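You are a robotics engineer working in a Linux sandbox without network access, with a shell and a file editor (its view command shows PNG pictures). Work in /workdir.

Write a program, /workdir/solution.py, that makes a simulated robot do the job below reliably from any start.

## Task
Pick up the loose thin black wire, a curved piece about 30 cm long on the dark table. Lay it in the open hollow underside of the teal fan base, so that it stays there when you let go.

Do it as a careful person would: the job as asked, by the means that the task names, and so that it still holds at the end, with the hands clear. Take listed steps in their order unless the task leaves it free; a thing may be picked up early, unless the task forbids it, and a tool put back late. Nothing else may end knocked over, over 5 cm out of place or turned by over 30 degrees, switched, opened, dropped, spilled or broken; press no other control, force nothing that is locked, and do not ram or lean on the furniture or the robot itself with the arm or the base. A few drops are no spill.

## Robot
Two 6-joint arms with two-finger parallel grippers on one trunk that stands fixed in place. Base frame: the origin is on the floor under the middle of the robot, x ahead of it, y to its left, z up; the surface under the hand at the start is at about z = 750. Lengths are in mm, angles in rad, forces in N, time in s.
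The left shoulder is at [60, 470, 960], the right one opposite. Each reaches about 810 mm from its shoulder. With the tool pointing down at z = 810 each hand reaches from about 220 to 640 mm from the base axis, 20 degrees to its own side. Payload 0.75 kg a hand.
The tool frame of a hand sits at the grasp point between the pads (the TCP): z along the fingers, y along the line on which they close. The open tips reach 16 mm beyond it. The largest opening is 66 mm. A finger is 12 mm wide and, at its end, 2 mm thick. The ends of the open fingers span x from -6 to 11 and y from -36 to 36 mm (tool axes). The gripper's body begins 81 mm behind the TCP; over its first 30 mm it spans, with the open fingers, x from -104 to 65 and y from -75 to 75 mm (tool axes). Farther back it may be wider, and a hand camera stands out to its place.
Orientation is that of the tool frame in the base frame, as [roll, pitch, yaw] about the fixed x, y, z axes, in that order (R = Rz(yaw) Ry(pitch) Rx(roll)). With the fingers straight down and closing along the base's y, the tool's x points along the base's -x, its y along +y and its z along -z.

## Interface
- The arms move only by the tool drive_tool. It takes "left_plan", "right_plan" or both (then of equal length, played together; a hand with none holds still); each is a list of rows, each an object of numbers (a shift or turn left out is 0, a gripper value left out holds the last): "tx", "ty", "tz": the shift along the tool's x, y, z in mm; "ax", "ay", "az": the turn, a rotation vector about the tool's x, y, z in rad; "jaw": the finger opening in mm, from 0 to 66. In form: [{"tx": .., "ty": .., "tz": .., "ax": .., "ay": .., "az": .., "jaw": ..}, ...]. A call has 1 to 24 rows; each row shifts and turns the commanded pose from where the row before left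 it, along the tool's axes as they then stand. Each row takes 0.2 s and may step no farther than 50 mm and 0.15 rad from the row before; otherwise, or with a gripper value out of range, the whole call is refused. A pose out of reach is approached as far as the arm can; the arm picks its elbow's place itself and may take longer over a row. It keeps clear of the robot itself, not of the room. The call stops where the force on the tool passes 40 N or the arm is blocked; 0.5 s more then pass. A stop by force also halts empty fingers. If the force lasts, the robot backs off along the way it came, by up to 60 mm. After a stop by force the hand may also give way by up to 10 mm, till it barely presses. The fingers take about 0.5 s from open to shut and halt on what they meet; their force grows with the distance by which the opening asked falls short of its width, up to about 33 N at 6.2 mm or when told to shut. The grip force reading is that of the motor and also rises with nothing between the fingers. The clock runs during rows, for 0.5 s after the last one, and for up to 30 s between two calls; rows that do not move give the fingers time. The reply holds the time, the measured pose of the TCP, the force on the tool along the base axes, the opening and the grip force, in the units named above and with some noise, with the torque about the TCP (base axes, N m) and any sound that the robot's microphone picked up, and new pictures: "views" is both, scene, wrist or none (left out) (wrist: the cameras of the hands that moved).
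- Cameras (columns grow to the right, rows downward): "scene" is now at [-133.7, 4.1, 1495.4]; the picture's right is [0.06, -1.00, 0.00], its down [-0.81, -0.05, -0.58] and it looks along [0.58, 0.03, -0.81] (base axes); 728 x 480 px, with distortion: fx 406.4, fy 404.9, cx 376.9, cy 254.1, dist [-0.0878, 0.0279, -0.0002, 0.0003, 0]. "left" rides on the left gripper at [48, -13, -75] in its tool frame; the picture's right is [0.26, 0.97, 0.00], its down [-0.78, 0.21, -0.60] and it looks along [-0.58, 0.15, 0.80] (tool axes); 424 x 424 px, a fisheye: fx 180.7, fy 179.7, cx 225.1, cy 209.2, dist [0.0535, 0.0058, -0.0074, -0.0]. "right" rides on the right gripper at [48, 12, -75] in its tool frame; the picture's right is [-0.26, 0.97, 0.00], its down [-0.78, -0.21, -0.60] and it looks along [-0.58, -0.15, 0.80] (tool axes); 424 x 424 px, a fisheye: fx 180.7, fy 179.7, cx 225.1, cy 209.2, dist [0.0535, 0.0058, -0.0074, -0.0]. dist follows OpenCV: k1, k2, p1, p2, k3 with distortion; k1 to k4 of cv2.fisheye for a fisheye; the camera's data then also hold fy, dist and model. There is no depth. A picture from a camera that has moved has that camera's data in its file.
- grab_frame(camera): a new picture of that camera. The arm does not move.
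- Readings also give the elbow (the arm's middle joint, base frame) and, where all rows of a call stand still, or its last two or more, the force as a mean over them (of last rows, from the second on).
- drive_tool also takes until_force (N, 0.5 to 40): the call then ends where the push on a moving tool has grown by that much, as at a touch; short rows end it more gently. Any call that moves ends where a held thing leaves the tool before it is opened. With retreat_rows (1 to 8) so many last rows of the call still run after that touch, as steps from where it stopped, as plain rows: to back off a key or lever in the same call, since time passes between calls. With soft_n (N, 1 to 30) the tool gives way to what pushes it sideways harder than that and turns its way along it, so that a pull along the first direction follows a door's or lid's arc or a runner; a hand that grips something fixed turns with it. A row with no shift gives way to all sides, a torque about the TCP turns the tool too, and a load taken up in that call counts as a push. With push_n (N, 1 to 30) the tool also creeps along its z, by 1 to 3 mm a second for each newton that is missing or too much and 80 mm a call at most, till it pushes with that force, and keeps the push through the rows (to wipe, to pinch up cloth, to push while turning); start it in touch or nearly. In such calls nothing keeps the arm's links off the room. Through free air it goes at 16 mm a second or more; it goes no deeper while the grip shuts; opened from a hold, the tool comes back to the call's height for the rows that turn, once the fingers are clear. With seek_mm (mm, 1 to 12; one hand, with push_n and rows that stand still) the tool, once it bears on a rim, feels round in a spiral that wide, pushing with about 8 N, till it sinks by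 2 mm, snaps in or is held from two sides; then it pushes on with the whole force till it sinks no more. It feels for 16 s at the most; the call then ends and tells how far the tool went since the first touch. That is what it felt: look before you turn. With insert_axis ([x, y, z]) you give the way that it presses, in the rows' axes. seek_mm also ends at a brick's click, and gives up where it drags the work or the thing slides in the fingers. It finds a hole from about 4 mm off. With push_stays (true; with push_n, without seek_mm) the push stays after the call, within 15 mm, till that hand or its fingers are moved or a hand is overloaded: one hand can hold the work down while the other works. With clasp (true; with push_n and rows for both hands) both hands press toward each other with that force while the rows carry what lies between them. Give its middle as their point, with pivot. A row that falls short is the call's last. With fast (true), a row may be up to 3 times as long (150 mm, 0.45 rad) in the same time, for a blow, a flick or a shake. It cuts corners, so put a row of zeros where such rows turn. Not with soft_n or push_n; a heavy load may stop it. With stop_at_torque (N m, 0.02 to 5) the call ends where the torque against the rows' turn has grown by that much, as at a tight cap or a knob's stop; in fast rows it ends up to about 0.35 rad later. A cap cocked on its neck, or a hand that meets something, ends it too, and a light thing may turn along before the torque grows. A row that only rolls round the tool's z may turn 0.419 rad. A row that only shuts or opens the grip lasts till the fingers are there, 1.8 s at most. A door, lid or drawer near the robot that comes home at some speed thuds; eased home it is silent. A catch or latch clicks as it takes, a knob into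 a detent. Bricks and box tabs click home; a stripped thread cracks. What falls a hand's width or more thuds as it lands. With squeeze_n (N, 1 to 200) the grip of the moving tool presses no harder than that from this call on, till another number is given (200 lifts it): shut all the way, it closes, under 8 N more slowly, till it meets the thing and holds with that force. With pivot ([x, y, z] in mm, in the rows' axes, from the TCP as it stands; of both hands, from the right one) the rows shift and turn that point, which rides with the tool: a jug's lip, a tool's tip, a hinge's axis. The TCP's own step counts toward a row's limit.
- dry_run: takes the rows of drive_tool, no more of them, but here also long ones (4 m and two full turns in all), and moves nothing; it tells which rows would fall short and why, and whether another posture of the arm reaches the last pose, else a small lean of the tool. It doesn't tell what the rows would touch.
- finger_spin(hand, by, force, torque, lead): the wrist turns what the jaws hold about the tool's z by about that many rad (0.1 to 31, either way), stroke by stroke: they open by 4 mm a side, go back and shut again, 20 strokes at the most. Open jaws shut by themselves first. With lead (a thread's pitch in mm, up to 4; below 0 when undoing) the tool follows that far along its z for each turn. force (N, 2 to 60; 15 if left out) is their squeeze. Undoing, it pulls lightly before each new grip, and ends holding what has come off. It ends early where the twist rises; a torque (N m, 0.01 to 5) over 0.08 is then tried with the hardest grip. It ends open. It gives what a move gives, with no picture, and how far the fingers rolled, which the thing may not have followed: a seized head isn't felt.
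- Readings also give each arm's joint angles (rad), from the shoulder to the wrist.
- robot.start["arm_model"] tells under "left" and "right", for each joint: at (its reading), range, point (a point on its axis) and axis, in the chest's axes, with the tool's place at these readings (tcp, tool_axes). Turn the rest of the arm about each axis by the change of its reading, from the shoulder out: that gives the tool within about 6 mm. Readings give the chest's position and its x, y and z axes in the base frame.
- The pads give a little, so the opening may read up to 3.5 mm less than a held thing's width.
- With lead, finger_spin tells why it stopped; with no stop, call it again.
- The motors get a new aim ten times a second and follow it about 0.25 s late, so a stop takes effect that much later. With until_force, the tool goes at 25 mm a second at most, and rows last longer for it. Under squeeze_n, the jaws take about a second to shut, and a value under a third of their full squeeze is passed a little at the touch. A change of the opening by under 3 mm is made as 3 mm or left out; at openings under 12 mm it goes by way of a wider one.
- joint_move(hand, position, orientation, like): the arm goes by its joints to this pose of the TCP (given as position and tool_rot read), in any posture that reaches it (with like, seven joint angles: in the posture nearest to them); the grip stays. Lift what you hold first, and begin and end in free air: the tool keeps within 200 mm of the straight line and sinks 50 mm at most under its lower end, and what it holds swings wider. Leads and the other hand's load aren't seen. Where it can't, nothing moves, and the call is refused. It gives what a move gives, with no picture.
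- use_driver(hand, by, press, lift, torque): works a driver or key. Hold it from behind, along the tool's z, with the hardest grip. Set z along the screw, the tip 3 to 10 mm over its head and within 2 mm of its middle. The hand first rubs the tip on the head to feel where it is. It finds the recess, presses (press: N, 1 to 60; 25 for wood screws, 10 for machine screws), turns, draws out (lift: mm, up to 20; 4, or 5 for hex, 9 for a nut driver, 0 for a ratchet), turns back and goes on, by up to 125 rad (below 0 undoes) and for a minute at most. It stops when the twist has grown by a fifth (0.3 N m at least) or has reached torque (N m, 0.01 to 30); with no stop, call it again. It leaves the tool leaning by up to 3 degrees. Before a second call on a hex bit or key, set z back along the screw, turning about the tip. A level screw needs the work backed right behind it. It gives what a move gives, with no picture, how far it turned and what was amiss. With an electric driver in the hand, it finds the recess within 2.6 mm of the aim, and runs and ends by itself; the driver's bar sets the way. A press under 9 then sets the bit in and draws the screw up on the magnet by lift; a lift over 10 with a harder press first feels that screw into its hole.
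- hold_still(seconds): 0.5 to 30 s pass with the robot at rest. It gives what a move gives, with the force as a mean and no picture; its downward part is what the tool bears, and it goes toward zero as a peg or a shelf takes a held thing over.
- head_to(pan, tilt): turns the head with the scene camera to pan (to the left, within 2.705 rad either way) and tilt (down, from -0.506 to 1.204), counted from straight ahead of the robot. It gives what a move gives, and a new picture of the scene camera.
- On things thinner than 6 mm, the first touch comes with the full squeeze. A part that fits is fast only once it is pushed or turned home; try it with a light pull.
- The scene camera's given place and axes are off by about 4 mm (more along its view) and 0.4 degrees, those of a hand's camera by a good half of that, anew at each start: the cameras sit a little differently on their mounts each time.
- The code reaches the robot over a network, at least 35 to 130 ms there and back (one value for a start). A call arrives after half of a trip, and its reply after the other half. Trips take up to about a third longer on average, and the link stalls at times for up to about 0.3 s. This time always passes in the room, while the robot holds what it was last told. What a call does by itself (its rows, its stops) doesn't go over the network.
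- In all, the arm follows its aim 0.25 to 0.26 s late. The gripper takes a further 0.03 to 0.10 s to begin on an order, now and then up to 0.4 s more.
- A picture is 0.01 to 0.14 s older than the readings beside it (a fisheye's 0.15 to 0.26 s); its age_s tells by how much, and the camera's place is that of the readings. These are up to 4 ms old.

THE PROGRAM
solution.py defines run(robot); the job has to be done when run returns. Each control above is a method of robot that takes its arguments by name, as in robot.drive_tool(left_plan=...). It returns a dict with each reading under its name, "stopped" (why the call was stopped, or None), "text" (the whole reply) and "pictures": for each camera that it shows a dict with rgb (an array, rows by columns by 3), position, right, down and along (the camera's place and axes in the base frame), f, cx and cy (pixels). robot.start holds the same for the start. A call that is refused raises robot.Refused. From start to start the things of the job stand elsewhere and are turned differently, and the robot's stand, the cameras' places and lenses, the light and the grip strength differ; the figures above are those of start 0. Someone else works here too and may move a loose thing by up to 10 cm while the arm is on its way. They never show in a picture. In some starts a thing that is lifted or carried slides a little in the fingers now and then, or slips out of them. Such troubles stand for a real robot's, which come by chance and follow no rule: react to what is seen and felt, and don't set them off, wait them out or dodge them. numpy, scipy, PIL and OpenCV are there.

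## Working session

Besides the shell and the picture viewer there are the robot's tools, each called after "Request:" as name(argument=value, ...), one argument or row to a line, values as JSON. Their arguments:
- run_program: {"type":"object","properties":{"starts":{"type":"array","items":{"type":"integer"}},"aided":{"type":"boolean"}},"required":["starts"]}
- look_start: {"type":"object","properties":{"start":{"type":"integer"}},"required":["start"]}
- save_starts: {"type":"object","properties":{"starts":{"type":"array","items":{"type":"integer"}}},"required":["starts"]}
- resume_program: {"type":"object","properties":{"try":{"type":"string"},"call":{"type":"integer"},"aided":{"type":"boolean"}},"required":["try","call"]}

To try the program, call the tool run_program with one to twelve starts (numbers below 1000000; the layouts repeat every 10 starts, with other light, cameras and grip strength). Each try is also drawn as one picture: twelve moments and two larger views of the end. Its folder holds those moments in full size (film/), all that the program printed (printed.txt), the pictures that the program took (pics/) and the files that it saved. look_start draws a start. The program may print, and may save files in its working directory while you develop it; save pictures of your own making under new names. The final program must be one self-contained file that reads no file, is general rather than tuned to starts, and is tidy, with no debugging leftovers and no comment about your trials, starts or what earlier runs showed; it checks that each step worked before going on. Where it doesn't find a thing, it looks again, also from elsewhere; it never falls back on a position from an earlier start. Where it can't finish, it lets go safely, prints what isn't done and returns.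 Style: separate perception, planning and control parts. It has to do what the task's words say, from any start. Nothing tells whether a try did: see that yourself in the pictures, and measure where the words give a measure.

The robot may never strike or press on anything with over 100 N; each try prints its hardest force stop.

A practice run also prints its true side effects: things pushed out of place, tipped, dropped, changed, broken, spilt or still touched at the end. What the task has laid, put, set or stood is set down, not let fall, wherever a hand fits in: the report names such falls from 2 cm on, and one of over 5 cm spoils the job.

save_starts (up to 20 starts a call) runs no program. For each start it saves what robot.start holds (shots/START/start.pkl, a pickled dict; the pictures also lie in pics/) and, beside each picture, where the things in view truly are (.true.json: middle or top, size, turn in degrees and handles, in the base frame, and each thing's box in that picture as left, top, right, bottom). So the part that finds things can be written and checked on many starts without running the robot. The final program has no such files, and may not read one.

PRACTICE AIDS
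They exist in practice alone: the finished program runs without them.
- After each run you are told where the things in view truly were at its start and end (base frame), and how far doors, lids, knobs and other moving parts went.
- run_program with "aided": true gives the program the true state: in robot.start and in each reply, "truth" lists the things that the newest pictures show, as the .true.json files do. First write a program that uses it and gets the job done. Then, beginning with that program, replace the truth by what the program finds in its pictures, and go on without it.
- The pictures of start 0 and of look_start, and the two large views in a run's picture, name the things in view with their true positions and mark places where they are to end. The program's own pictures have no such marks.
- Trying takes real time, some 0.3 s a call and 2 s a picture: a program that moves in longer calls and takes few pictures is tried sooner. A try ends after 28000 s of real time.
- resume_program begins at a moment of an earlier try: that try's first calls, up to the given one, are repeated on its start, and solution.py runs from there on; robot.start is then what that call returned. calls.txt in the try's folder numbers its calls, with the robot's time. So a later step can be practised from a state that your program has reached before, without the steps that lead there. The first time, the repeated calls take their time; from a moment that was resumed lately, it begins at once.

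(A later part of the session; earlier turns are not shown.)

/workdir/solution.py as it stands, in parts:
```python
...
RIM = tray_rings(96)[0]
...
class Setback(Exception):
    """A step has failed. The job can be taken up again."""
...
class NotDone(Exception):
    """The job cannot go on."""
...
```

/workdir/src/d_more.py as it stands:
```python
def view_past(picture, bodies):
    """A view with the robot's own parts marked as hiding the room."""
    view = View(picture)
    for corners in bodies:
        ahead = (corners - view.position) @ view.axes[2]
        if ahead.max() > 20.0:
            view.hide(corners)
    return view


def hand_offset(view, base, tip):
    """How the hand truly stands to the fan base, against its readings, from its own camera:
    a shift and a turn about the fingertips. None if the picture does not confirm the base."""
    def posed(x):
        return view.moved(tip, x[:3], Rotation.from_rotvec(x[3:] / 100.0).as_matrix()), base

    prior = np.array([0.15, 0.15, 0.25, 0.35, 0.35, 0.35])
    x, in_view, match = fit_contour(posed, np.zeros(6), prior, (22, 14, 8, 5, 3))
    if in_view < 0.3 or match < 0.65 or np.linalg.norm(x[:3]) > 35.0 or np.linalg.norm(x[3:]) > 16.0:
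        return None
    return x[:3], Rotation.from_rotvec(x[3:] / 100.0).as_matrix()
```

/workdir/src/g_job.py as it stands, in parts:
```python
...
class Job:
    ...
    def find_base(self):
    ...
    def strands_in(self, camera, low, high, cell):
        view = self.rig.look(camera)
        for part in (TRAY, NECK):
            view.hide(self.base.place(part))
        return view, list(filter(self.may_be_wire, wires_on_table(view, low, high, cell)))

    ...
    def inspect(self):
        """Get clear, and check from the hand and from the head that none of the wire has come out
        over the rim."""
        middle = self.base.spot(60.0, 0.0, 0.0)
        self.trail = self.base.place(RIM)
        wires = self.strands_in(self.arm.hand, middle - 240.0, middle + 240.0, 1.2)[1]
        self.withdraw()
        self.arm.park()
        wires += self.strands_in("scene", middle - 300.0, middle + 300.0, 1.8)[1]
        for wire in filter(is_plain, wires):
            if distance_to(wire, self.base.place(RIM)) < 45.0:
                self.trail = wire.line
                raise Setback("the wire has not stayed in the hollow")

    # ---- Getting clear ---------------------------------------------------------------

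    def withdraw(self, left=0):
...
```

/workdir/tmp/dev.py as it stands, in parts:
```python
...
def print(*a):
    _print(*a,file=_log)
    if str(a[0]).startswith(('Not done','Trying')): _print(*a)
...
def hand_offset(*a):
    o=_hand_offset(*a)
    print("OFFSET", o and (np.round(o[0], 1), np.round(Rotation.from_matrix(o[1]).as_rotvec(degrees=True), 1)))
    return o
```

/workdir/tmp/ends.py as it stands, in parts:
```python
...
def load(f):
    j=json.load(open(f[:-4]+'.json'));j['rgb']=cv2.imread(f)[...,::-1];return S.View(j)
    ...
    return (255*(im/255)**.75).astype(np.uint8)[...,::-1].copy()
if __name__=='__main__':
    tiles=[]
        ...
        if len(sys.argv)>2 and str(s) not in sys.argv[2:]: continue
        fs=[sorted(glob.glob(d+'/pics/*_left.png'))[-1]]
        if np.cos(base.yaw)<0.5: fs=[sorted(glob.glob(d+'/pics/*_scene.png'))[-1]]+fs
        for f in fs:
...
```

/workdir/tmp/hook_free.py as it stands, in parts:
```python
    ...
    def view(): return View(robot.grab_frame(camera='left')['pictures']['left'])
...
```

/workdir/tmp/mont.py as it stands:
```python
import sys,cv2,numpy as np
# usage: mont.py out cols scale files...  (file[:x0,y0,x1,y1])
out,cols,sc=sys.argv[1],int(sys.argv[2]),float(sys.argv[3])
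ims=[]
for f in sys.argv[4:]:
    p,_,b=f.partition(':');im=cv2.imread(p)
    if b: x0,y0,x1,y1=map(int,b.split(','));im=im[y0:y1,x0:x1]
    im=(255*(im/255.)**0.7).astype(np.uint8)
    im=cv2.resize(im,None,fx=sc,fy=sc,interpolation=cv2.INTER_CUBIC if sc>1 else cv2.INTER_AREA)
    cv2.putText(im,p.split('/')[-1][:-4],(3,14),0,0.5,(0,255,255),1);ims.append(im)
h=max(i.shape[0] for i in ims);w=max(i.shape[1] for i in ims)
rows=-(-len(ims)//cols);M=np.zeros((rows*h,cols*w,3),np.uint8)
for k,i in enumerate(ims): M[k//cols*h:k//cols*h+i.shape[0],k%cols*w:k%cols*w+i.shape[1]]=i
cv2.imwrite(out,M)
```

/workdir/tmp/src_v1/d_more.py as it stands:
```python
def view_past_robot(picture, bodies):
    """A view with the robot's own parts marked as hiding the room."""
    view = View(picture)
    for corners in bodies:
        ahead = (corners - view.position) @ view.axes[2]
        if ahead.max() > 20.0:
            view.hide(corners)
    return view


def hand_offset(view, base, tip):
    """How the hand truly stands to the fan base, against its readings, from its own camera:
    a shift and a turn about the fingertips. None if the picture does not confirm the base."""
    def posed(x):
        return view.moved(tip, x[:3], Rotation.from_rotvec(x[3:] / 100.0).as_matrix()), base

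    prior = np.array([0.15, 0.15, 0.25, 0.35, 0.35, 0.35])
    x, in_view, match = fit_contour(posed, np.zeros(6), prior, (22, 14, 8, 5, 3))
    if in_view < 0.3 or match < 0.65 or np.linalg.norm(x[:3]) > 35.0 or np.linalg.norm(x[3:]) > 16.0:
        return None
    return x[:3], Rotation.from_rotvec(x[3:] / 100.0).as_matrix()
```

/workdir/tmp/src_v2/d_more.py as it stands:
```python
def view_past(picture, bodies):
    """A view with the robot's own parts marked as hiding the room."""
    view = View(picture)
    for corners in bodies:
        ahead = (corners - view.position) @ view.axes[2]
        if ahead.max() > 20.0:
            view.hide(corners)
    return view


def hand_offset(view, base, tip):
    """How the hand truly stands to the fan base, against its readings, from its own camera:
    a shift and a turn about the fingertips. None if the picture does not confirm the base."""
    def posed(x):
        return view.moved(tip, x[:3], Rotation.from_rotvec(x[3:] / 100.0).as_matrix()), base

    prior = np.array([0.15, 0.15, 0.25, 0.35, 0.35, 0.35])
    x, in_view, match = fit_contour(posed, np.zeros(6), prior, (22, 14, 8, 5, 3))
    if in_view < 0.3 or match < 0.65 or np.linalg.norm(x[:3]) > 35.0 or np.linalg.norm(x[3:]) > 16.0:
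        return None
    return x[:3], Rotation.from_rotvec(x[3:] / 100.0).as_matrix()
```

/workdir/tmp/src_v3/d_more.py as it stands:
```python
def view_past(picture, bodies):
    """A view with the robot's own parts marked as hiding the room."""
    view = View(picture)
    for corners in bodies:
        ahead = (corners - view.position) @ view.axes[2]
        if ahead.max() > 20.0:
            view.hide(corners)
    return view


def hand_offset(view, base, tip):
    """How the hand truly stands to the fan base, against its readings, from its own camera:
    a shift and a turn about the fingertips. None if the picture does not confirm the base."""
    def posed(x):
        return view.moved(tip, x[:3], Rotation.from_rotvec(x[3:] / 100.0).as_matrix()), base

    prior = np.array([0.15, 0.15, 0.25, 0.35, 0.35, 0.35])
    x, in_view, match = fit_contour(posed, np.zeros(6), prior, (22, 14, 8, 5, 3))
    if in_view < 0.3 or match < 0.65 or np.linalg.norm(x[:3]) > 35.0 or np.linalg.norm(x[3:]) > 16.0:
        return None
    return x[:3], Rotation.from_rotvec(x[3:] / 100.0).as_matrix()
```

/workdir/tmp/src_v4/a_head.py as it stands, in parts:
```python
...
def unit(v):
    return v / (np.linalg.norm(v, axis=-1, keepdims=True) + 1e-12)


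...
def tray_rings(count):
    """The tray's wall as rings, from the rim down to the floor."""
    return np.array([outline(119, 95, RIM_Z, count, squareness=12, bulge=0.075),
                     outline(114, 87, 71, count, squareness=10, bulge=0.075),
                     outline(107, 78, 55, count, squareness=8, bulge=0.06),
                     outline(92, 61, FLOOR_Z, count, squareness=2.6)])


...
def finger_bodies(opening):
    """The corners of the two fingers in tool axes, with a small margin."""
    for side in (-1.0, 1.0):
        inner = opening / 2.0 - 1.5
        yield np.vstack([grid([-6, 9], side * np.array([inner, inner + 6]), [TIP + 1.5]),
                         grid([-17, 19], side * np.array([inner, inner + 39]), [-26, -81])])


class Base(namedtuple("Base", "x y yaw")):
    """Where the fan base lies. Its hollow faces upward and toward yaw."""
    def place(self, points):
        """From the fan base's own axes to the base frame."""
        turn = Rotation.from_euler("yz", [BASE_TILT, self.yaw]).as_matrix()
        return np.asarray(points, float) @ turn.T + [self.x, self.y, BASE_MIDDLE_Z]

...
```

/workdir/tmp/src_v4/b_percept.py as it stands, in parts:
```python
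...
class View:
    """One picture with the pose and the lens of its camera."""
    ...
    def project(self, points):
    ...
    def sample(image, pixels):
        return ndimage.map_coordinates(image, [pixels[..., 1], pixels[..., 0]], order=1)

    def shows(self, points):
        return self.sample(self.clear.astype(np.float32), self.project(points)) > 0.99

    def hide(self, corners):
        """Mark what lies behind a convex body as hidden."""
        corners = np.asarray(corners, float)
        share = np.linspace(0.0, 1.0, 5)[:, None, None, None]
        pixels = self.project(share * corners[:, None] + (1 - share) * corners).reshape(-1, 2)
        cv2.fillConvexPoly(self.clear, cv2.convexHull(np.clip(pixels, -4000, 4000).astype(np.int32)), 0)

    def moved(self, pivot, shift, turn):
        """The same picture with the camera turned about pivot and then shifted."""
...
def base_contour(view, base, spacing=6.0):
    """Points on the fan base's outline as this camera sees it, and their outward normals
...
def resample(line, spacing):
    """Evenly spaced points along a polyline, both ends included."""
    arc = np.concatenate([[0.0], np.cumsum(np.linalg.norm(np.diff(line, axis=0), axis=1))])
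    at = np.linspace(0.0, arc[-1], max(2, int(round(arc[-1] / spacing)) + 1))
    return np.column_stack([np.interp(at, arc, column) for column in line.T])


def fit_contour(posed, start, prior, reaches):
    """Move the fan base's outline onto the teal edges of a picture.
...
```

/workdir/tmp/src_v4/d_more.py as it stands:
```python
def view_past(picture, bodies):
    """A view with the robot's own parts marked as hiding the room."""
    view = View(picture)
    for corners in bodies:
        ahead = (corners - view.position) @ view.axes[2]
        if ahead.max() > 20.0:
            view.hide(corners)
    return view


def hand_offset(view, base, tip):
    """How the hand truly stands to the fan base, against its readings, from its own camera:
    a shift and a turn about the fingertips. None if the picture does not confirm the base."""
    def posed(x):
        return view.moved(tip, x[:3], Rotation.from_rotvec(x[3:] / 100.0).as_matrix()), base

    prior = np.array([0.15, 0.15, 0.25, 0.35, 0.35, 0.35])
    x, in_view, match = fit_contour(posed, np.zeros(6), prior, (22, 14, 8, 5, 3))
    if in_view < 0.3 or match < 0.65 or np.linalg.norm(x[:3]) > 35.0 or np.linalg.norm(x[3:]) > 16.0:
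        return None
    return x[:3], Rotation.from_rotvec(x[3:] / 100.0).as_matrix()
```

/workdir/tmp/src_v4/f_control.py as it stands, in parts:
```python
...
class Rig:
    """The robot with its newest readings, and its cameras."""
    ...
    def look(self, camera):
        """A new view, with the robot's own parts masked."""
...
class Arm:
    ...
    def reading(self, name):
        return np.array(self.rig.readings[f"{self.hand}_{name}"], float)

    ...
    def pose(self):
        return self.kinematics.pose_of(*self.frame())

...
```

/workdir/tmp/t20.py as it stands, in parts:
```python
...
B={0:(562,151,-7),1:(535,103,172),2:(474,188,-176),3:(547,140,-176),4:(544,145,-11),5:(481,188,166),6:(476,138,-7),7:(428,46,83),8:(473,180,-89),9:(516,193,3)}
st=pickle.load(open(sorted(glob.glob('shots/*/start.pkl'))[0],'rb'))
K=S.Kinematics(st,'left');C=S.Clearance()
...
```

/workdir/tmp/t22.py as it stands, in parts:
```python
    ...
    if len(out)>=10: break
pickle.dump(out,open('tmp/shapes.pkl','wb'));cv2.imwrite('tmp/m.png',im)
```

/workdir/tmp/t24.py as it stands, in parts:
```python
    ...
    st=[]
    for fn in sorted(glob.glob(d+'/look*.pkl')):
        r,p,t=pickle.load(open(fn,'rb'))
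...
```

```bash
cd /workdir; export OMP_NUM_THREADS=1 OPENBLAS_NUM_THREADS=1; cat src/[a-g]_*.py > tmp/cur.py; cat > tmp/t30.py <<'E'
import sys,glob,pickle,numpy as np,cv2,importlib.util
from scipy.spatial.transform import Rotation
spec=importlib.util.spec_from_file_location('s','/workdir/tmp/cur.py');S=importlib.util.module_from_spec(spec);spec.loader.exec_module(S)
B={0:(562,151,-7),1:(535,103,172),2:(474,188,-176),3:(547,140,-176),4:(544,145,-11),5:(481,188,166),6:(476,138,-7),7:(428,46,83),8:(473,180,-89),9:(516,193,3)}
start=pickle.load(open(glob.glob('shots/*/start.pkl')[0],'rb'))
class R:
    def __init__(s): s.start=start
    def grab_frame(s,camera): return dict(s.r,pictures=s.p)
def views(d,cam='left'):
    rb=R();rig=S.Rig(rb)
    for fn in sorted(glob.glob(d+'/look*.pkl')):
        r,p,t=pickle.load(open(fn,'rb'))
        if cam not in p: continue
        rb.r,rb.p=r,p
        yield fn,rig,rig.look(cam),t
def base_of(d):
    for fn,rig,v,t in views(d,'scene'): return S.find_base(v)
if __name__=='__main__':
    tiles=[]
    for d in sys.argv[1:]:
        base=base_of(d)
        for fn,rig,v,t in views(d):
            arm=rig.arms['left'];tip=arm.pose()[:3]
            if arm.reading('width')>5 or tip[2]<880: continue
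            posed=lambda x:(v.moved(tip,x[:3],Rotation.from_rotvec(x[3:]/100.).as_matrix()),base)
            x,iv,m=S.fit_contour(posed,np.zeros(6),np.array([0.15,0.15,0.25,0.35,0.35,0.35]),(22,14,8,5,3))
            print(fn[5:],np.round(tip),f'in_view {iv:.2f} match {m:.2f}',np.round(x,1))
            if iv<.3 or m<.65:
                im=(255*(v.rgb/255)**.7).astype(np.uint8);im[v.clear==0]=(im[v.clear==0]*[.6,.6,1]).astype(np.uint8)
                w=posed(x)[0]
                for a in w.project(base.place(S.base_contour(w,base)[0])): cv2.circle(im,tuple(np.clip(a,-999,999).astype(int)),1,(255,0,255),-1)
                cv2.putText(im,fn[5:],(4,16),0,.5,(255,255,0),1);tiles.append(im[...,::-1])
    if tiles:
        while len(tiles)%4: tiles.append(np.zeros_like(tiles[0]))
        cv2.imwrite('tmp/m.png',np.vstack([np.hstack(tiles[i:i+4]) for i in range(0,len(tiles),4)]))
E
python3 tmp/t30.py runs/028_*
```

```text
028_start10/look08.pkl [ 625.  143. 1100.] in_view 0.27 match 1.00 [-1.9  8.  -1.9  2.6 -0.1 -1.1]
028_start10/look09.pkl [ 661.  138. 1017.] in_view 0.31 match 1.00 [-2.   2.2 -1.4  1.   0.2 -0.8]
028_start100/look08.pkl [ 627.  144. 1128.] in_view 0.23 match 1.00 [-1.2  1.4 -0.7  1.7  0.7 -0.5]
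028_start100/look09.pkl [ 657.  142. 1048.] in_view 0.29 match 1.00 [-2.1  1.1 -2.6  0.3 -0.1 -0.8]
028_start100/look10.pkl [ 662.  143. 1007.] in_view 0.42 match 1.00 [-5.5 -0.6 -2.4  1.  -1.5 -0.1]
028_start104/look09.pkl [ 616.  131. 1057.] in_view 0.44 match 0.99 [-0.3  1.5 -3.7  1.1  1.5  0.2]
028_start104/look10.pkl [650. 122. 986.] in_view 0.37 match 1.00 [-0.4 -1.6 -2.9  0.9  0.4 -0.2]
028_start14/look08.pkl [ 610.  139. 1074.] in_view 0.45 match 1.00 [-4.7 11.3 -3.9  1.4  2.8 -0.1]
028_start14/look09.pkl [ 653.  120. 1003.] in_view 0.34 match 1.00 [-6.1  7.5 -2.   1.1  1.7  0.3]
028_start20/look08.pkl [ 624.  140. 1119.] in_view 0.20 match 1.00 [-0.7  0.  -0.6  0.1  0.2 -0.3]
028_start20/look09.pkl [ 655.  137. 1035.] in_view 0.30 match 1.00 [-1.3 -1.  -1.4 -0.5 -0.5 -1.1]
028_start24/look09.pkl [ 621.  136. 1074.] in_view 0.35 match 1.00 [-2.  10.4 -2.4  1.6  0.1  1.5]
028_start24/look10.pkl [ 656.  119. 1008.] in_view 0.26 match 1.00 [ 0.2  5.8 -2.   0.8 -0.7  1.4]
028_start24/look12.pkl [ 620.  136. 1080.] in_view 0.35 match 1.00 [-2.8 13.  -2.   0.5  0.5  1.4]
028_start24/look13.pkl [ 657.  119. 1003.] in_view 0.30 match 1.00 [ 0.4  6.5 -1.1  0.8 -0.7  1.3]
028_start44/look08.pkl [ 606.  141. 1071.] in_view 0.47 match 1.00 [-3.5 14.7 -7.1  1.2  2.6  0.4]
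028_start44/look09.pkl [ 644.  119. 1002.] in_view 0.38 match 1.00 [-5.   8.6 -3.9  1.4  1.3  1. ]
028_start50/look08.pkl [ 629.  141. 1101.] in_view 0.23 match 1.00 [ 0.2  3.3 -0.2  3.9 -0.1  0.5]
028_start50/look09.pkl [ 664.  136. 1027.] in_view 0.23 match 1.00 [ 1.2  0.8  0.1  0.6 -0.7 -0.2]
028_start50/look10.pkl [667. 135. 986.] in_view 0.40 match 1.00 [-0.2  0.8 -0.3  0.9 -2.1  0.1]
028_start54/look09.pkl [ 610.  141. 1068.] in_view 0.50 match 1.00 [-1.5 18.8 -7.7  2.5  2.7 -0.2]
028_start54/look10.pkl [ 645.  115. 1001.] in_view 0.43 match 1.00 [-1.5 12.7 -7.1  0.7  2.4  0.3]
028_start74/look08.pkl [ 610.  135. 1080.] in_view 0.42 match 1.00 [-1.5  9.9 -6.3  1.5  1.7 -0.1]
028_start74/look09.pkl [ 643.  118. 1014.] in_view 0.35 match 1.00 [-4.8  7.1 -5.3  0.6  0.7  0.2]
028_start84/look08.pkl [ 613.  142. 1101.] in_view 0.29 match 1.00 [-4.1  7.7 -7.2  1.5  1.7  1.5]
028_start84/look09.pkl [ 645.  135. 1023.] in_view 0.30 match 1.00 [-4.2  7.3 -3.4  1.   1.   0.9]
028_start94/look16.pkl [ 612.  135. 1075.] in_view 0.42 match 1.00 [-2.5  5.7 -6.4  1.2  2.4 -0.4]
028_start94/look17.pkl [ 648.  121. 1006.] in_view 0.35 match 1.00 [-5.   2.7 -4.2  0.9  0.9 -0.2]
```

View /workdir/tmp/m.png

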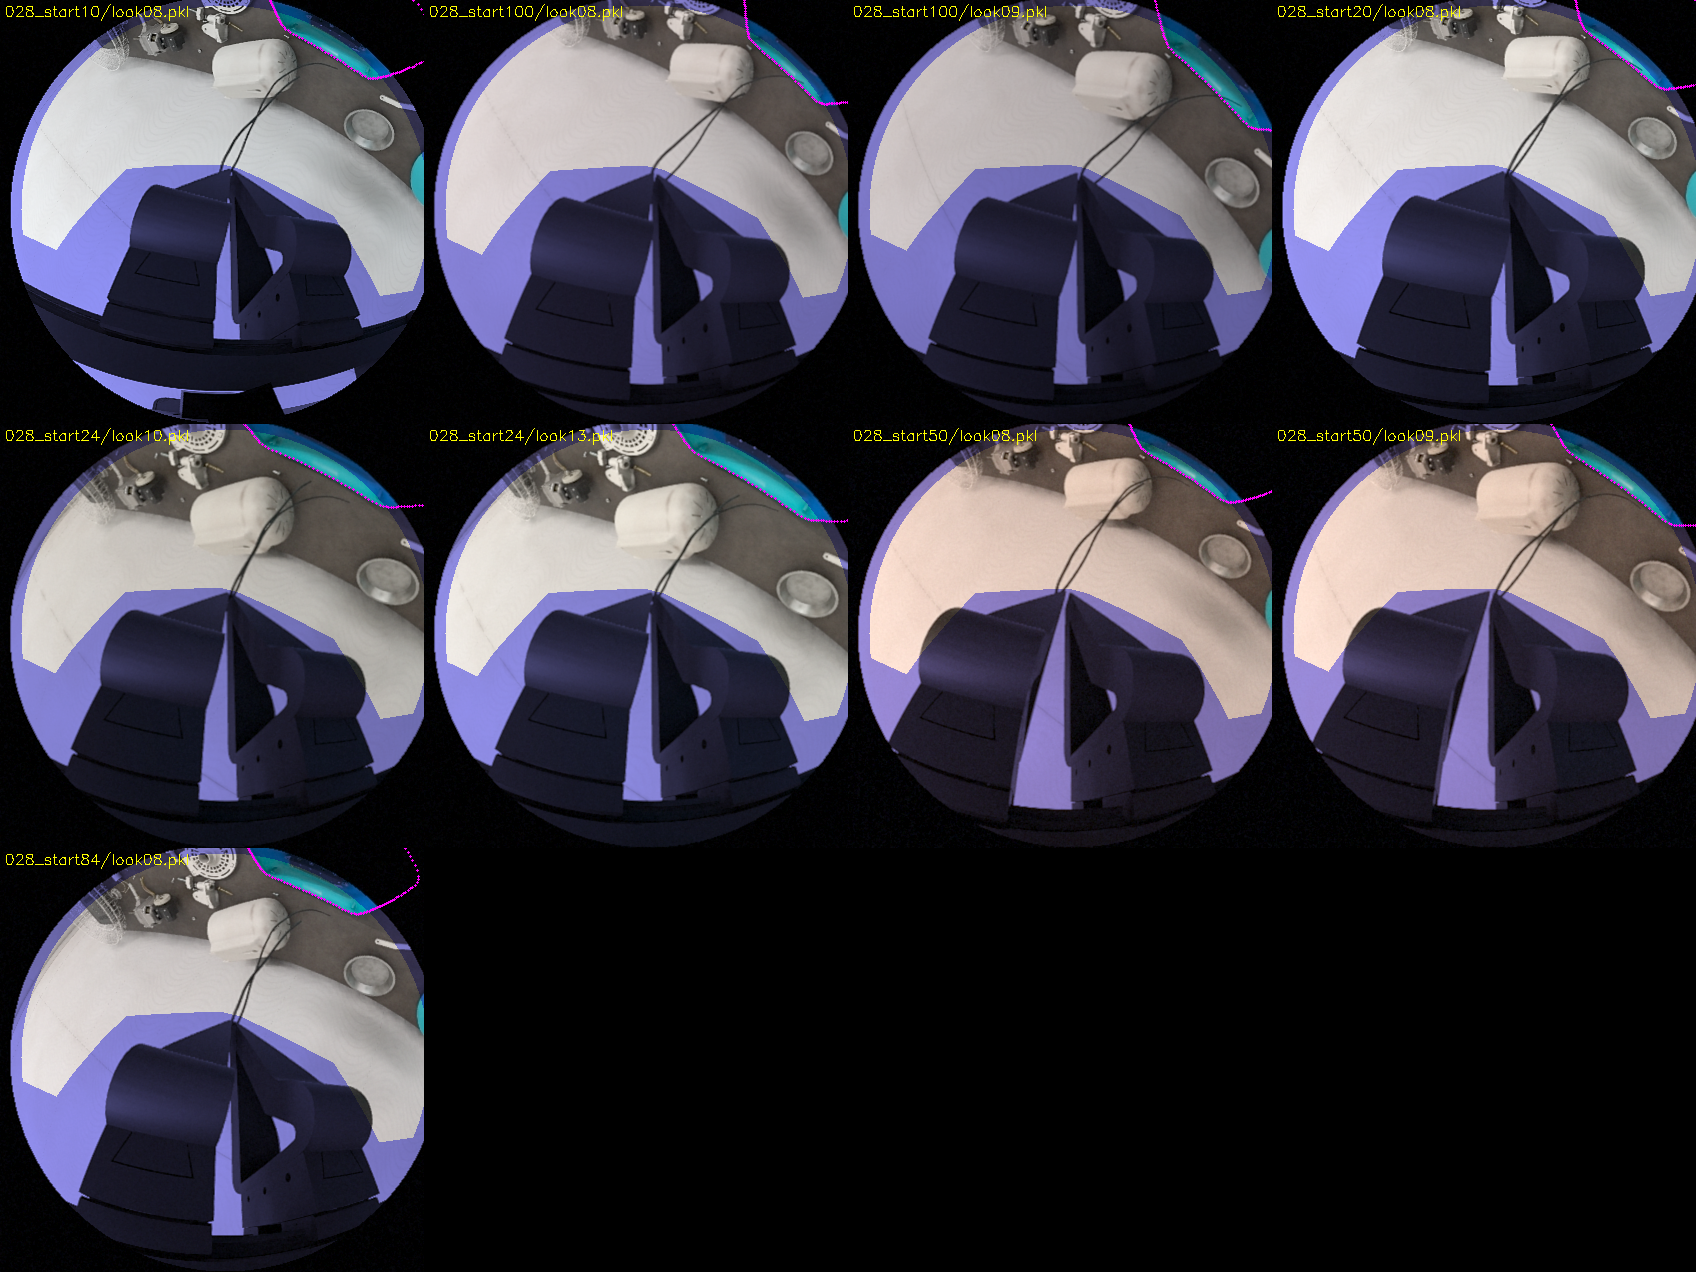

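```bash
cd /workdir; export OMP_NUM_THREADS=1 OPENBLAS_NUM_THREADS=1; sed -i 's/if in_view < 0.3 or match < 0.65/if in_view < 0.18 or match < 0.65/' src/d_more.py; cat src/[a-g]_*.py > tmp/cur.py; ls -d runs/0{1,2}* | sed 's/_start.*//' | uniq -c | tr '\n' ' '; cat > tmp/t31.py <<'E'
"""Collect the last hand view of each try with the true wire place."""
import sys,glob,pickle,json,os,numpy as np,cv2
sys.path.insert(0,'tmp')
from t30 import *
out=[]
for d in sorted(sum([glob.glob(f'runs/{r}_start*') for r in sys.argv[1:]],[])):
    if not glob.glob(d+'/look*.pkl'): continue
    try: base=base_of(d)
    except Exception as e: print(d,e); continue
    if base is None: continue
    L=[]
    for fn,rig,v,t in views(d):
        arm=rig.arms['left'];L.append((fn,v,arm.pose()[:3],float(arm.reading('width')),t))
    if not L: continue
    fn,v,tip,w,t=L[-1]
    if w<30 or np.linalg.norm(tip[:2]-[base.x,base.y])>170: continue
    wire=[x for x in t or [] if x['name']=='black wire']
    b=B[int(d[-1])];Q=Rotation.from_euler('z',b[2],degrees=True).as_matrix();f=lambda P:np.round((np.array(P)-[b[0],b[1],750])@Q).astype(int)
    info=(f(wire[0]['centre']).tolist(),int(f(wire[0]['corners'])[:,0].max())) if wire else None
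    out.append((d[5:],base,v,tip,info));print(d[5:],info,np.round(f(tip)))
pickle.dump([(n,tuple(b),v.__dict__,tip,i) for n,b,v,tip,i in out],open('tmp/endviews.pkl','wb'))
E
python3 tmp/t31.py 018 019 020 021 022 023 025 026 027 028 2>&1 | tail -100
```

```text
      8 runs/010       1 runs/011       8 runs/012       4 runs/013       4 runs/014       2 runs/015      10 runs/016       6 runs/017      10 runs/018       8 runs/019      10 runs/020       8 runs/021       1 runs/022       8 runs/023      10 runs/024       1 runs/025       1 runs/026      12 runs/027      12 runs/028 018_start71 ([79, -21, 35], 109) [ 63  -5 232]
018_start72 ([72, -15, 50], 113) [ 67   6 244]
018_start73 ([72, -16, 48], 112) [ 64   0 237]
018_start75 ([65, -24, 49], 74) [ 74   3 251]
018_start78 ([67, 15, 48], 75) [ 68   3 248]
019_start80 ([-320, 43, 1], -266) [108   3 161]
019_start81 ([244, -47, 1], 268) [ 71  -6 167]
019_start82 ([170, -57, 1], 211) [ 73   5 162]
019_start84 ([-305, 30, 1], -245) [114  -1 168]
019_start86 ([-230, 17, 1], -176) [ 78   2 157]
019_start87 ([114, 193, 1], 259) [ 77   3 168]
019_start88 ([-107, -221, 1], -12) [ 76  -2 163]
019_start89 ([-261, 104, 1], -190) [ 83  -1 157]
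020_start70 ([95, -21, 33], 113) [116  -2 168]
020_start72 ([72, -1, 47], 130) [ 66   6 166]
020_start74 ([82, -24, 38], 112) [109  -5 163]
020_start76 ([84, -21, 30], 112) [ 78   0 159]
020_start77 ([106, -9, 25], 116) [ 88   3 196]
020_start79 ([85, -19, 32], 108) [ 84  -2 162]
020_start80 ([92, -16, 34], 100) [102  -2 190]
020_start84 ([94, -16, 23], 108) [105   7 160]
020_start90 ([102, -16, 20], 120) [105  -7 185]
020_start94 ([97, -17, 28], 107) [104   6 175]
021_start91 ([111, -20, 23], 135) [ 85  -5 186]
021_start92 ([90, 24, 38], 136) [ 91   7 204]
021_start95 ([100, -31, 28], 137) [ 62   3 158]
021_start96 ([91, -14, 28], 117) [ 90  -2 170]
021_start97 ([87, 14, 39], 111) [ 83   4 177]
021_start98 ([85, 28, 37], 120) [ 90   0 176]
021_start99 ([102, -14, 108], 113) [ 95   0 211]
023_start31 ([87, -12, 29], 109) [ 72 -10 151]
023_start32 ([92, 5, 29], 127) [ 70   7 164]
023_start33 ([91, -7, 26], 96) [ 67   4 160]
023_start35 ([73, 11, 43], 121) [ 56   3 171]
023_start40 ([103, -15, 29], 110) [115   5 174]
023_start41 ([92, -9, 24], 107) [ 63  -7 150]
023_start46 ([95, -17, 26], 115) [ 73   2 158]
023_start49 ([90, -13, 27], 122) [ 88  -2 177]
027_start10 ([94, 26, 26], 138) [116  -4 162]
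027_start100 ([115, 23, 29], 158) [129   5 151]
027_start104 ([127, 20, 26], 167) [134   3 142]
027_start14 ([120, 32, 29], 175) [133   1 146]
027_start20 ([96, 12, 27], 135) [120  -2 178]
027_start24 ([118, 34, 23], 171) [136   1 151]
027_start44 ([114, 8, 31], 167) [126  -1 160]
027_start50 ([114, 19, 29], 163) [131  -4 152]
027_start54 ([103, 22, 32], 125) [114  -7 168]
027_start74 ([111, 30, 25], 171) [125  -3 155]
027_start84 ([113, 20, 29], 161) [128   1 174]
027_start94 ([121, 24, 29], 157) [132   0 151]
028_start10 ([89, -22, 34], 112) [117  -1 169]
028_start100 ([90, -13, 26], 105) [115   3 192]
028_start104 ([105, -14, 31], 121) [126   3 158]
028_start14 ([97, -26, 33], 121) [122   0 163]
028_start20 ([86, -20, 26], 101) [109   3 179]
028_start24 ([100, -17, 31], 120) [124   7 155]
028_start44 ([96, -22, 32], 109) [116   1 159]
028_start50 ([88, -20, 31], 102) [119  -6 168]
028_start54 ([97, -24, 33], 106) [117  -6 168]
028_start74 ([97, -25, 32], 111) [119  -5 163]
028_start84 ([97, -23, 33], 116) [120   3 176]
028_start94 ([121, -11, 15], 136) [117   1 166]
```

```bash
cd /workdir; export OMP_NUM_THREADS=1 OPENBLAS_NUM_THREADS=1; cat > tmp/t32.py <<'E'
import sys,glob,pickle,json,os,numpy as np,cv2
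sys.path.insert(0,'tmp')
from t30 import *
from scipy import ndimage
def load():
    L=[]
    for n,b,dct,tip,i in pickle.load(open('tmp/endviews.pkl','rb')):
        if n.startswith('019'): continue
        v=object.__new__(S.View);v.__dict__.update(dct);L.append((n,S.Base(*b),v,tip,i))
    for d in sorted(glob.glob('runs/024_*')):
        def ld(f):
            j=json.load(open(f[:-4]+'.json'));j['rgb']=cv2.imread(f)[...,::-1];return S.View(j)
        base=S.find_base(ld(sorted(glob.glob(d+'/pics/*_scene.png'))[2]))
        v=ld(sorted(glob.glob(d+'/pics/*_left.png'))[-1])
        A=np.array([[0.26,0.97,0],[-0.78,0.21,-0.6],[-0.58,0.15,0.8]]);R=v.axes.T@A
        tcp=v.position-R@[48,-13,-75]
        for c in S.finger_bodies(50.): v.hide(tcp+c@R.T)
        L.append((d[5:],base,v,tcp+16*R[:,2],([0,0,0],170 if d.endswith('104') else 0)))
    return L
if __name__=='__main__':
    rows=[];out=[]
    for n,base,v,tip,i in load():
        o=S.hand_offset(v,base,tip)
        if o is None: print(n,'no offset');continue
        w=v.moved(tip,*o);out.append((n,tuple(base),w.__dict__,i))
        rings=S.tray_rings(4000);rings=np.roll(rings,800,1)[:,:1600]
        line=S.resample(np.hstack([rings[0],rings[1]]),1.0)
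        band=np.array([line[:,:3]+s*S.unit(line[:,3:]-line[:,:3]) for s in np.arange(-8,20,1.0)])
        im=cv2.remap(w.rgb,w.project(base.place(band)).astype(np.float32),None,cv2.INTER_CUBIC).clip(0,255)
        im=(255*(im/255)**.75).astype(np.uint8)[...,::-1];im=cv2.resize(im,(520,56))
        cv2.putText(im,f'{n} {i[1] if i else None}',(2,52),0,.4,(0,255,255),1);rows.append(im)
    pickle.dump(out,open('tmp/endviews2.pkl','wb'))
    while len(rows)%3: rows.append(np.zeros_like(rows[0]))
    k=len(rows)//3
    cv2.imwrite('tmp/m.png',np.hstack([np.vstack(rows[j*k:(j+1)*k]) for j in range(3)]))
E
python3 tmp/t32.py
```

```text
(no output)
```

View /workdir/tmp/m.png

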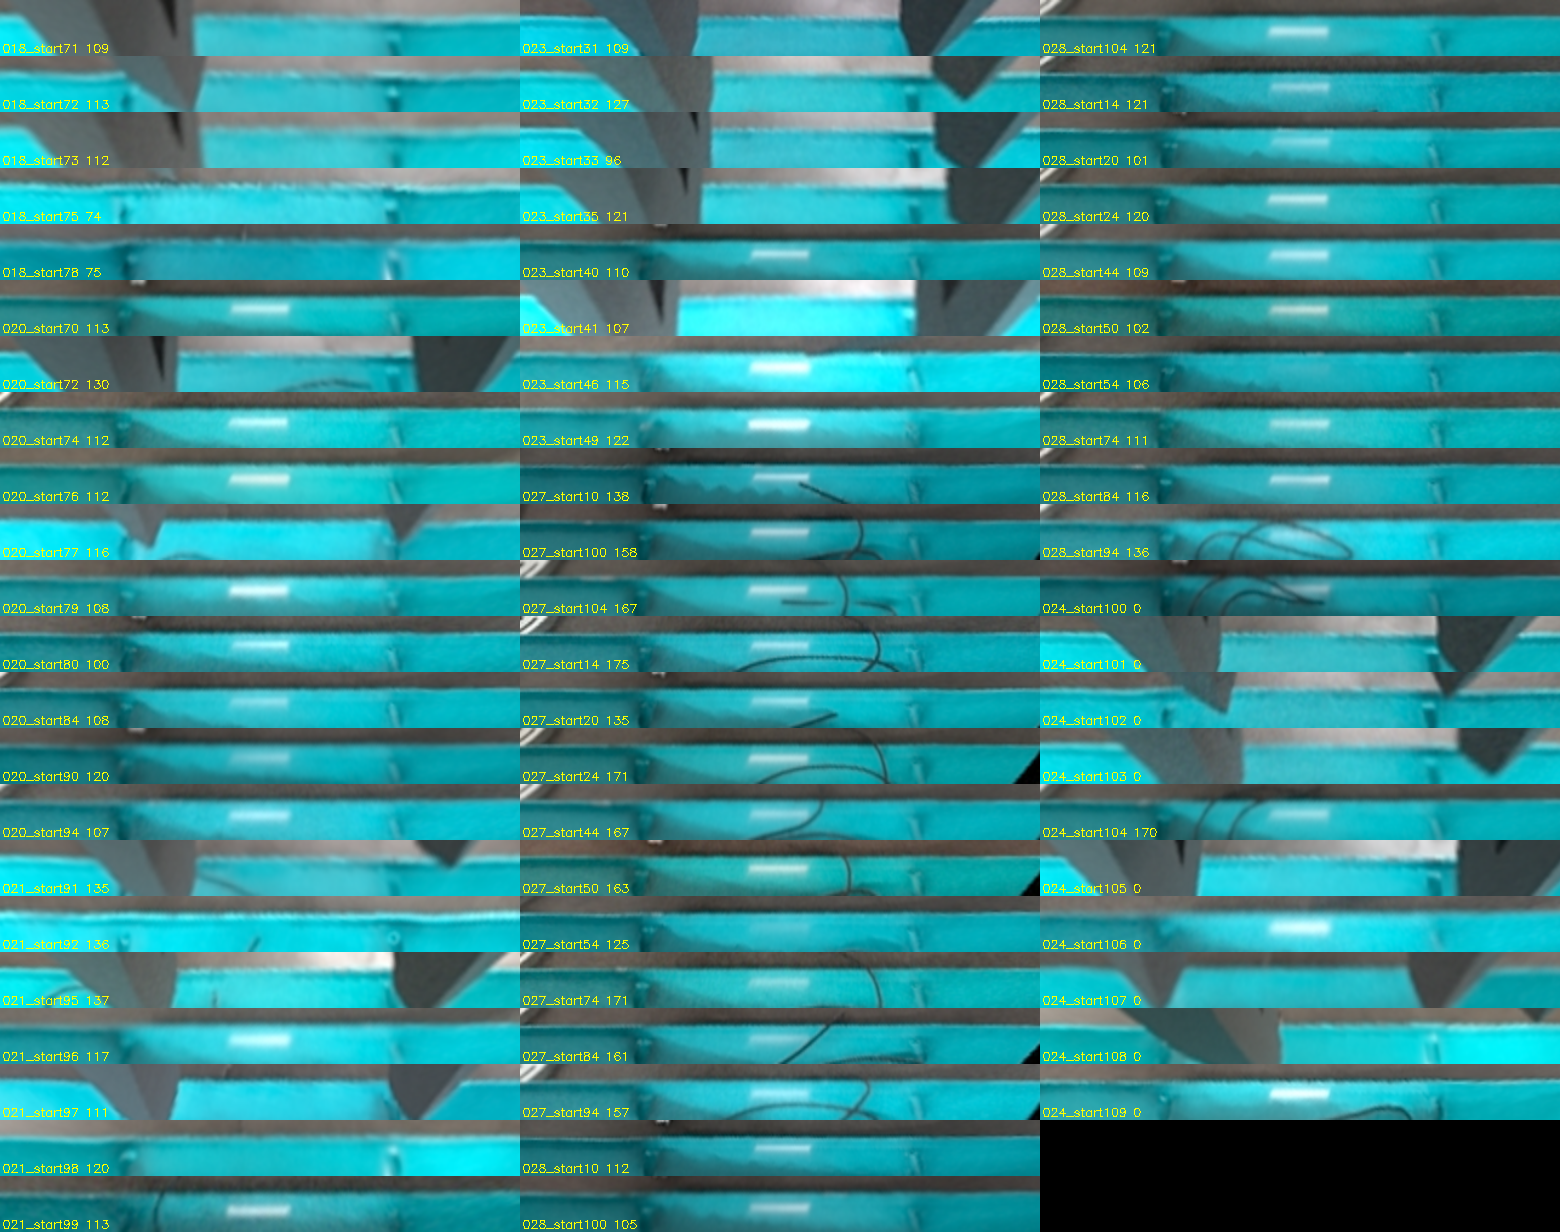

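```bash
cd /workdir; export OMP_NUM_THREADS=1 OPENBLAS_NUM_THREADS=1; cat > tmp/t33.py <<'E'
import sys,glob,pickle,json,os,numpy as np,cv2
sys.path.insert(0,'tmp')
from t30 import *
from scipy import ndimage
def crossing(view,base,lo=1.5,hi=6.0):
    rim,wall=np.split(S.resample(np.hstack(np.roll(S.tray_rings(400)[:2],80,1)[:,:160]),1.0),2,1)
    band=base.place(rim+np.arange(lo,hi)[:,None,None]*S.unit(wall-rim))
    pixels=view.project(band)
    green=np.log(view.sample(view.rgb[...,1],pixels)+10.0)
    dips=ndimage.grey_closing(green,(1,9))-green
    dips*=ndimage.minimum_filter1d(view.shows(band),17,axis=1)
    track=dips[0]
    for row in dips[1:]:
        track=np.minimum(ndimage.maximum_filter1d(track,5),row)
    return track.max(),track.argmax()
for n,b,dct,i in pickle.load(open('tmp/endviews2.pkl','rb')):
    v=object.__new__(S.View);v.__dict__.update(dct)
    print(n,i[1] if i else None,*['%.2f@%d'%crossing(v,S.Base(*b),*r) for r in ((0.5,5),(1.5,6),(2.5,7))])
E
python3 tmp/t33.py | column -c 160; python3 tmp/mont.py tmp/m.png 2 3 $(ls runs/024_start100/pics/*_left.png | tail -1):190,0,424,200 $(ls runs/028_start94/pics/*_left.png | tail -1):190,0,424,200; ls runs/024_start100 runs/024_start100/film
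```

```text
runs/024_start100:
calls.txt
film
film.png
pics
printed.txt
solution.py

runs/024_start100/film:
00_0s.png
01_7s.png
02_18s.png
03_29s.png
04_35s.png
05_49s.png
06_61s.png
07_70s.png
08_88s.png
09_106s.png
10_119s.png
11_125s.pngbash: column: command not found
Exception ignored on flushing sys.stdout:
BrokenPipeError: [Errno 32] Broken pipe
```

View /workdir/tmp/m.png

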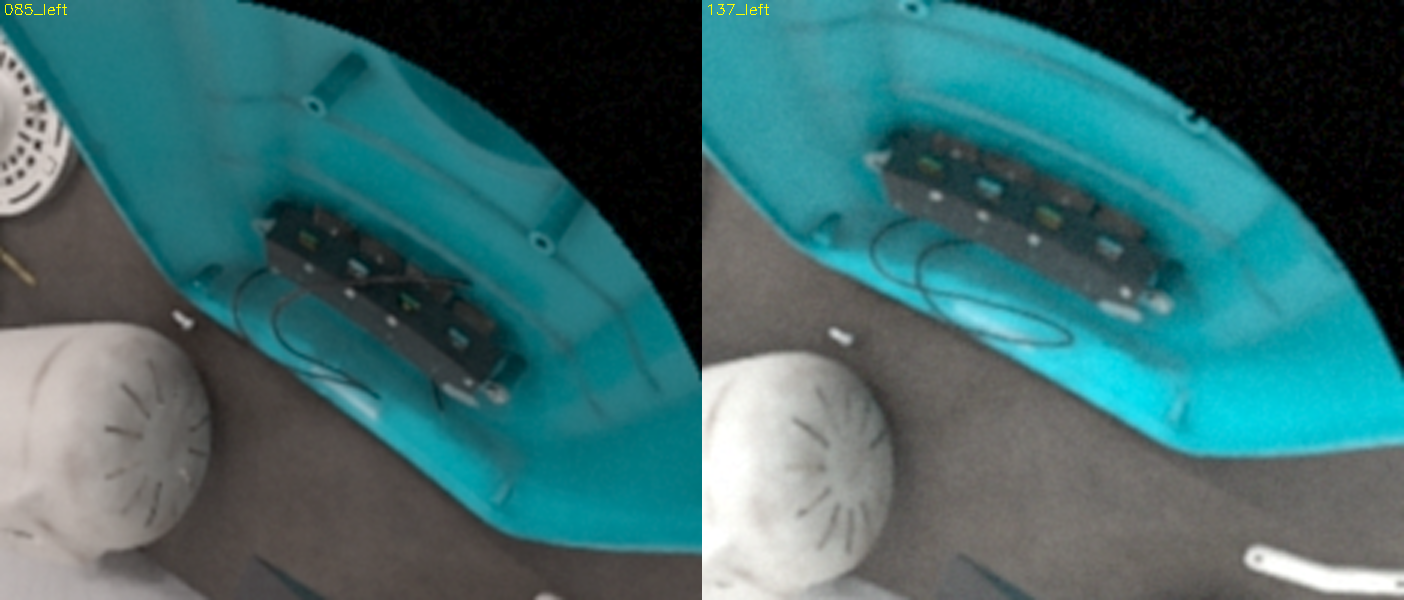

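```bash
cd /workdir; export OMP_NUM_THREADS=1 OPENBLAS_NUM_THREADS=1; python3 tmp/t33.py | paste - - 
```

```text
018_start71 109 0.02@325 0.03@327 0.03@329	018_start72 113 0.03@187 0.03@256 0.05@328
018_start73 112 0.01@388 0.01@385 0.02@332	018_start75 74 0.04@325 0.03@169 0.02@171
018_start78 75 0.07@103 0.07@102 0.09@101	020_start70 113 0.02@173 0.01@41 0.01@12
020_start72 130 0.02@244 0.02@244 0.03@245	020_start74 112 0.03@280 0.02@49 0.02@52
020_start76 112 0.01@289 0.01@290 0.01@288	020_start77 116 0.01@392 0.01@193 0.01@382
020_start79 108 0.03@94 0.02@95 0.02@95	020_start80 100 0.04@7 0.03@90 0.03@8
020_start84 108 0.03@38 0.03@39 0.01@90	020_start90 120 0.03@60 0.03@61 0.03@92
020_start94 107 0.02@90 0.02@92 0.05@92	021_start91 135 0.04@325 0.01@330 0.01@328
021_start92 136 0.04@327 0.04@334 0.02@380	021_start95 137 0.03@173 0.04@173 0.04@173
021_start96 117 0.02@91 0.03@92 0.03@92	021_start97 111 0.01@208 0.01@168 0.01@169
021_start98 120 0.02@104 0.02@102 0.05@98	021_start99 113 0.24@131 0.23@130 0.23@130
023_start31 109 0.03@245 0.03@246 0.03@247	023_start32 127 0.02@176 0.02@175 0.02@177
023_start33 96 0.03@187 0.03@186 0.03@187	023_start35 121 0.01@257 0.01@259 0.01@288
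023_start40 110 0.02@85 0.02@47 0.03@48	023_start41 107 0.01@187 0.01@186 0.01@187
023_start46 115 0.06@95 0.06@95 0.06@95	023_start49 122 0.02@237 0.02@424 0.01@184
027_start10 138 0.03@327 0.03@326 0.03@97	027_start100 158 0.42@281 0.49@282 0.49@282
027_start104 167 0.34@267 0.34@267 0.38@268	027_start14 175 0.58@295 0.61@295 0.57@296
027_start20 135 0.02@174 0.02@175 0.02@230	027_start24 171 0.41@297 0.41@297 0.41@298
027_start44 167 0.32@247 0.35@246 0.31@245	027_start50 163 0.34@270 0.34@270 0.44@271
027_start54 125 0.05@96 0.05@95 0.05@95	027_start74 171 0.41@291 0.41@292 0.45@293
027_start84 161 0.55@248 0.45@246 0.45@244	027_start94 157 0.34@288 0.36@287 0.36@286
028_start10 112 0.03@92 0.03@91 0.03@65	028_start100 105 0.02@66 0.02@64 0.02@65
028_start104 121 0.03@19 0.03@20 0.03@57	028_start14 121 0.04@2 0.04@57 0.04@56
028_start20 101 0.03@91 0.03@93 0.03@95	028_start24 120 0.03@90 0.03@89 0.03@89
028_start44 109 0.02@65 0.02@66 0.02@328	028_start50 102 0.05@71 0.04@89 0.04@93
028_start54 106 0.04@88 0.03@94 0.03@95	028_start74 111 0.03@4 0.04@9 0.03@93
028_start84 116 0.03@47 0.03@45 0.03@49	028_start94 136 0.03@92 0.03@93 0.13@172
024_start100 0 0.13@140 0.13@138 0.15@135	024_start101 0 0.02@177 0.02@175 0.02@281
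024_start102 0 0.03@171 0.04@411 0.03@183	024_start103 0 0.02@183 0.01@183 0.01@182
024_start104 170 0.27@137 0.27@136 0.27@136	024_start105 0 0.02@184 0.02@185 0.01@185
024_start106 0 0.03@88 0.06@91 0.04@92	024_start107 0 0.01@420 0.01@170 0.01@416
024_start108 0 0.01@329 0.02@308 0.02@309	024_start109 0 0.04@0 0.04@0 0.04@0
```

```bash
cd /workdir; export OMP_NUM_THREADS=1 OPENBLAS_NUM_THREADS=1; cp -r src tmp/src_v5; python3 - <<'E'
p='src/d_more.py';s=open(p).read()
s=s.rstrip('\n')+'''


def hangs_over_rim(view, base, tip):
    """Whether the hand's camera shows a dark strand that runs out across the edge of the low wall."""
    offset = hand_offset(view, base, tip)
    if offset is not None:
        view = view.moved(tip, *offset)
    rim, wall = np.hsplit(resample(np.hstack(tray_rings(400)[:2, np.arange(-80, 80)]), 1.0), 2)
    band = base.place(rim + np.arange(1.5, 6.0)[:, None, None] * unit(wall - rim))
    green = np.log(view.sample(view.rgb[..., 1], view.project(band)) + 10.0)
    dips = (ndimage.grey_closing(green, (1, 9)) - green) * ndimage.minimum_filter1d(view.shows(band), 17, axis=1)
    track = dips[0]
    for row in dips[1:]:
        track = np.minimum(ndimage.maximum_filter1d(track, 5), row)
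    return track.max() > 0.18


'''
open(p,'w').write(s)
p='src/g_job.py';s=open(p).read()
s=s.replace('''        self.trail = self.base.place(RIM)
        wires = self.strands_in(self.arm.hand''','''        self.trail = self.base.place(RIM)
        hangs_out = hangs_over_rim(self.rig.look(self.arm.hand), self.base, self.arm.pose()[:3])
        wires = self.strands_in(self.arm.hand''')
s=s.replace('''                raise Setback("the wire has not stayed in the hollow")
''','''                raise Setback("the wire has not stayed in the hollow")
        if hangs_out:
            raise NotDone("a piece too short to be gripped hangs over the rim")
''')
open(p,'w').write(s)
E
sh tmp/build.sh final; cp solution.py tmp/cur.py; cat > tmp/t34.py <<'E'
import sys;sys.path.insert(0,'tmp')
from t32 import *
print([n for n,base,v,tip,i in load() if S.hangs_over_rim(v,base,tip)])
E
python3 tmp/t34.py; awk 'length>120' solution.py; python3 -m pyflakes solution.py 2>&1 | head; grep -n -B4 -A3 "^# Planning" solution.py; grep -n "print\|open(" solution.py
```

```text
['021_start99', '027_start100', '027_start104', '027_start14', '027_start24', '027_start44', '027_start50', '027_start74', '027_start84', '027_start94', '024_start104']
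python3.13: No module named pyflakes
587-    return track.max() > 0.18
588-
589-
590-# ======================================================================================
591:# Planning
592-# ======================================================================================
593-# A pose is a row of six numbers: the fingertips' place, the horizontal vector by which the hand
594-# leans from upright (its length is the angle), and the hand's yaw. Paths run straight between poses.
1149:                print(f"Trying again: {setback}.")
1401:        print(f"Not done: the wire is not known to lie in the fan base, because {reason}.")
```

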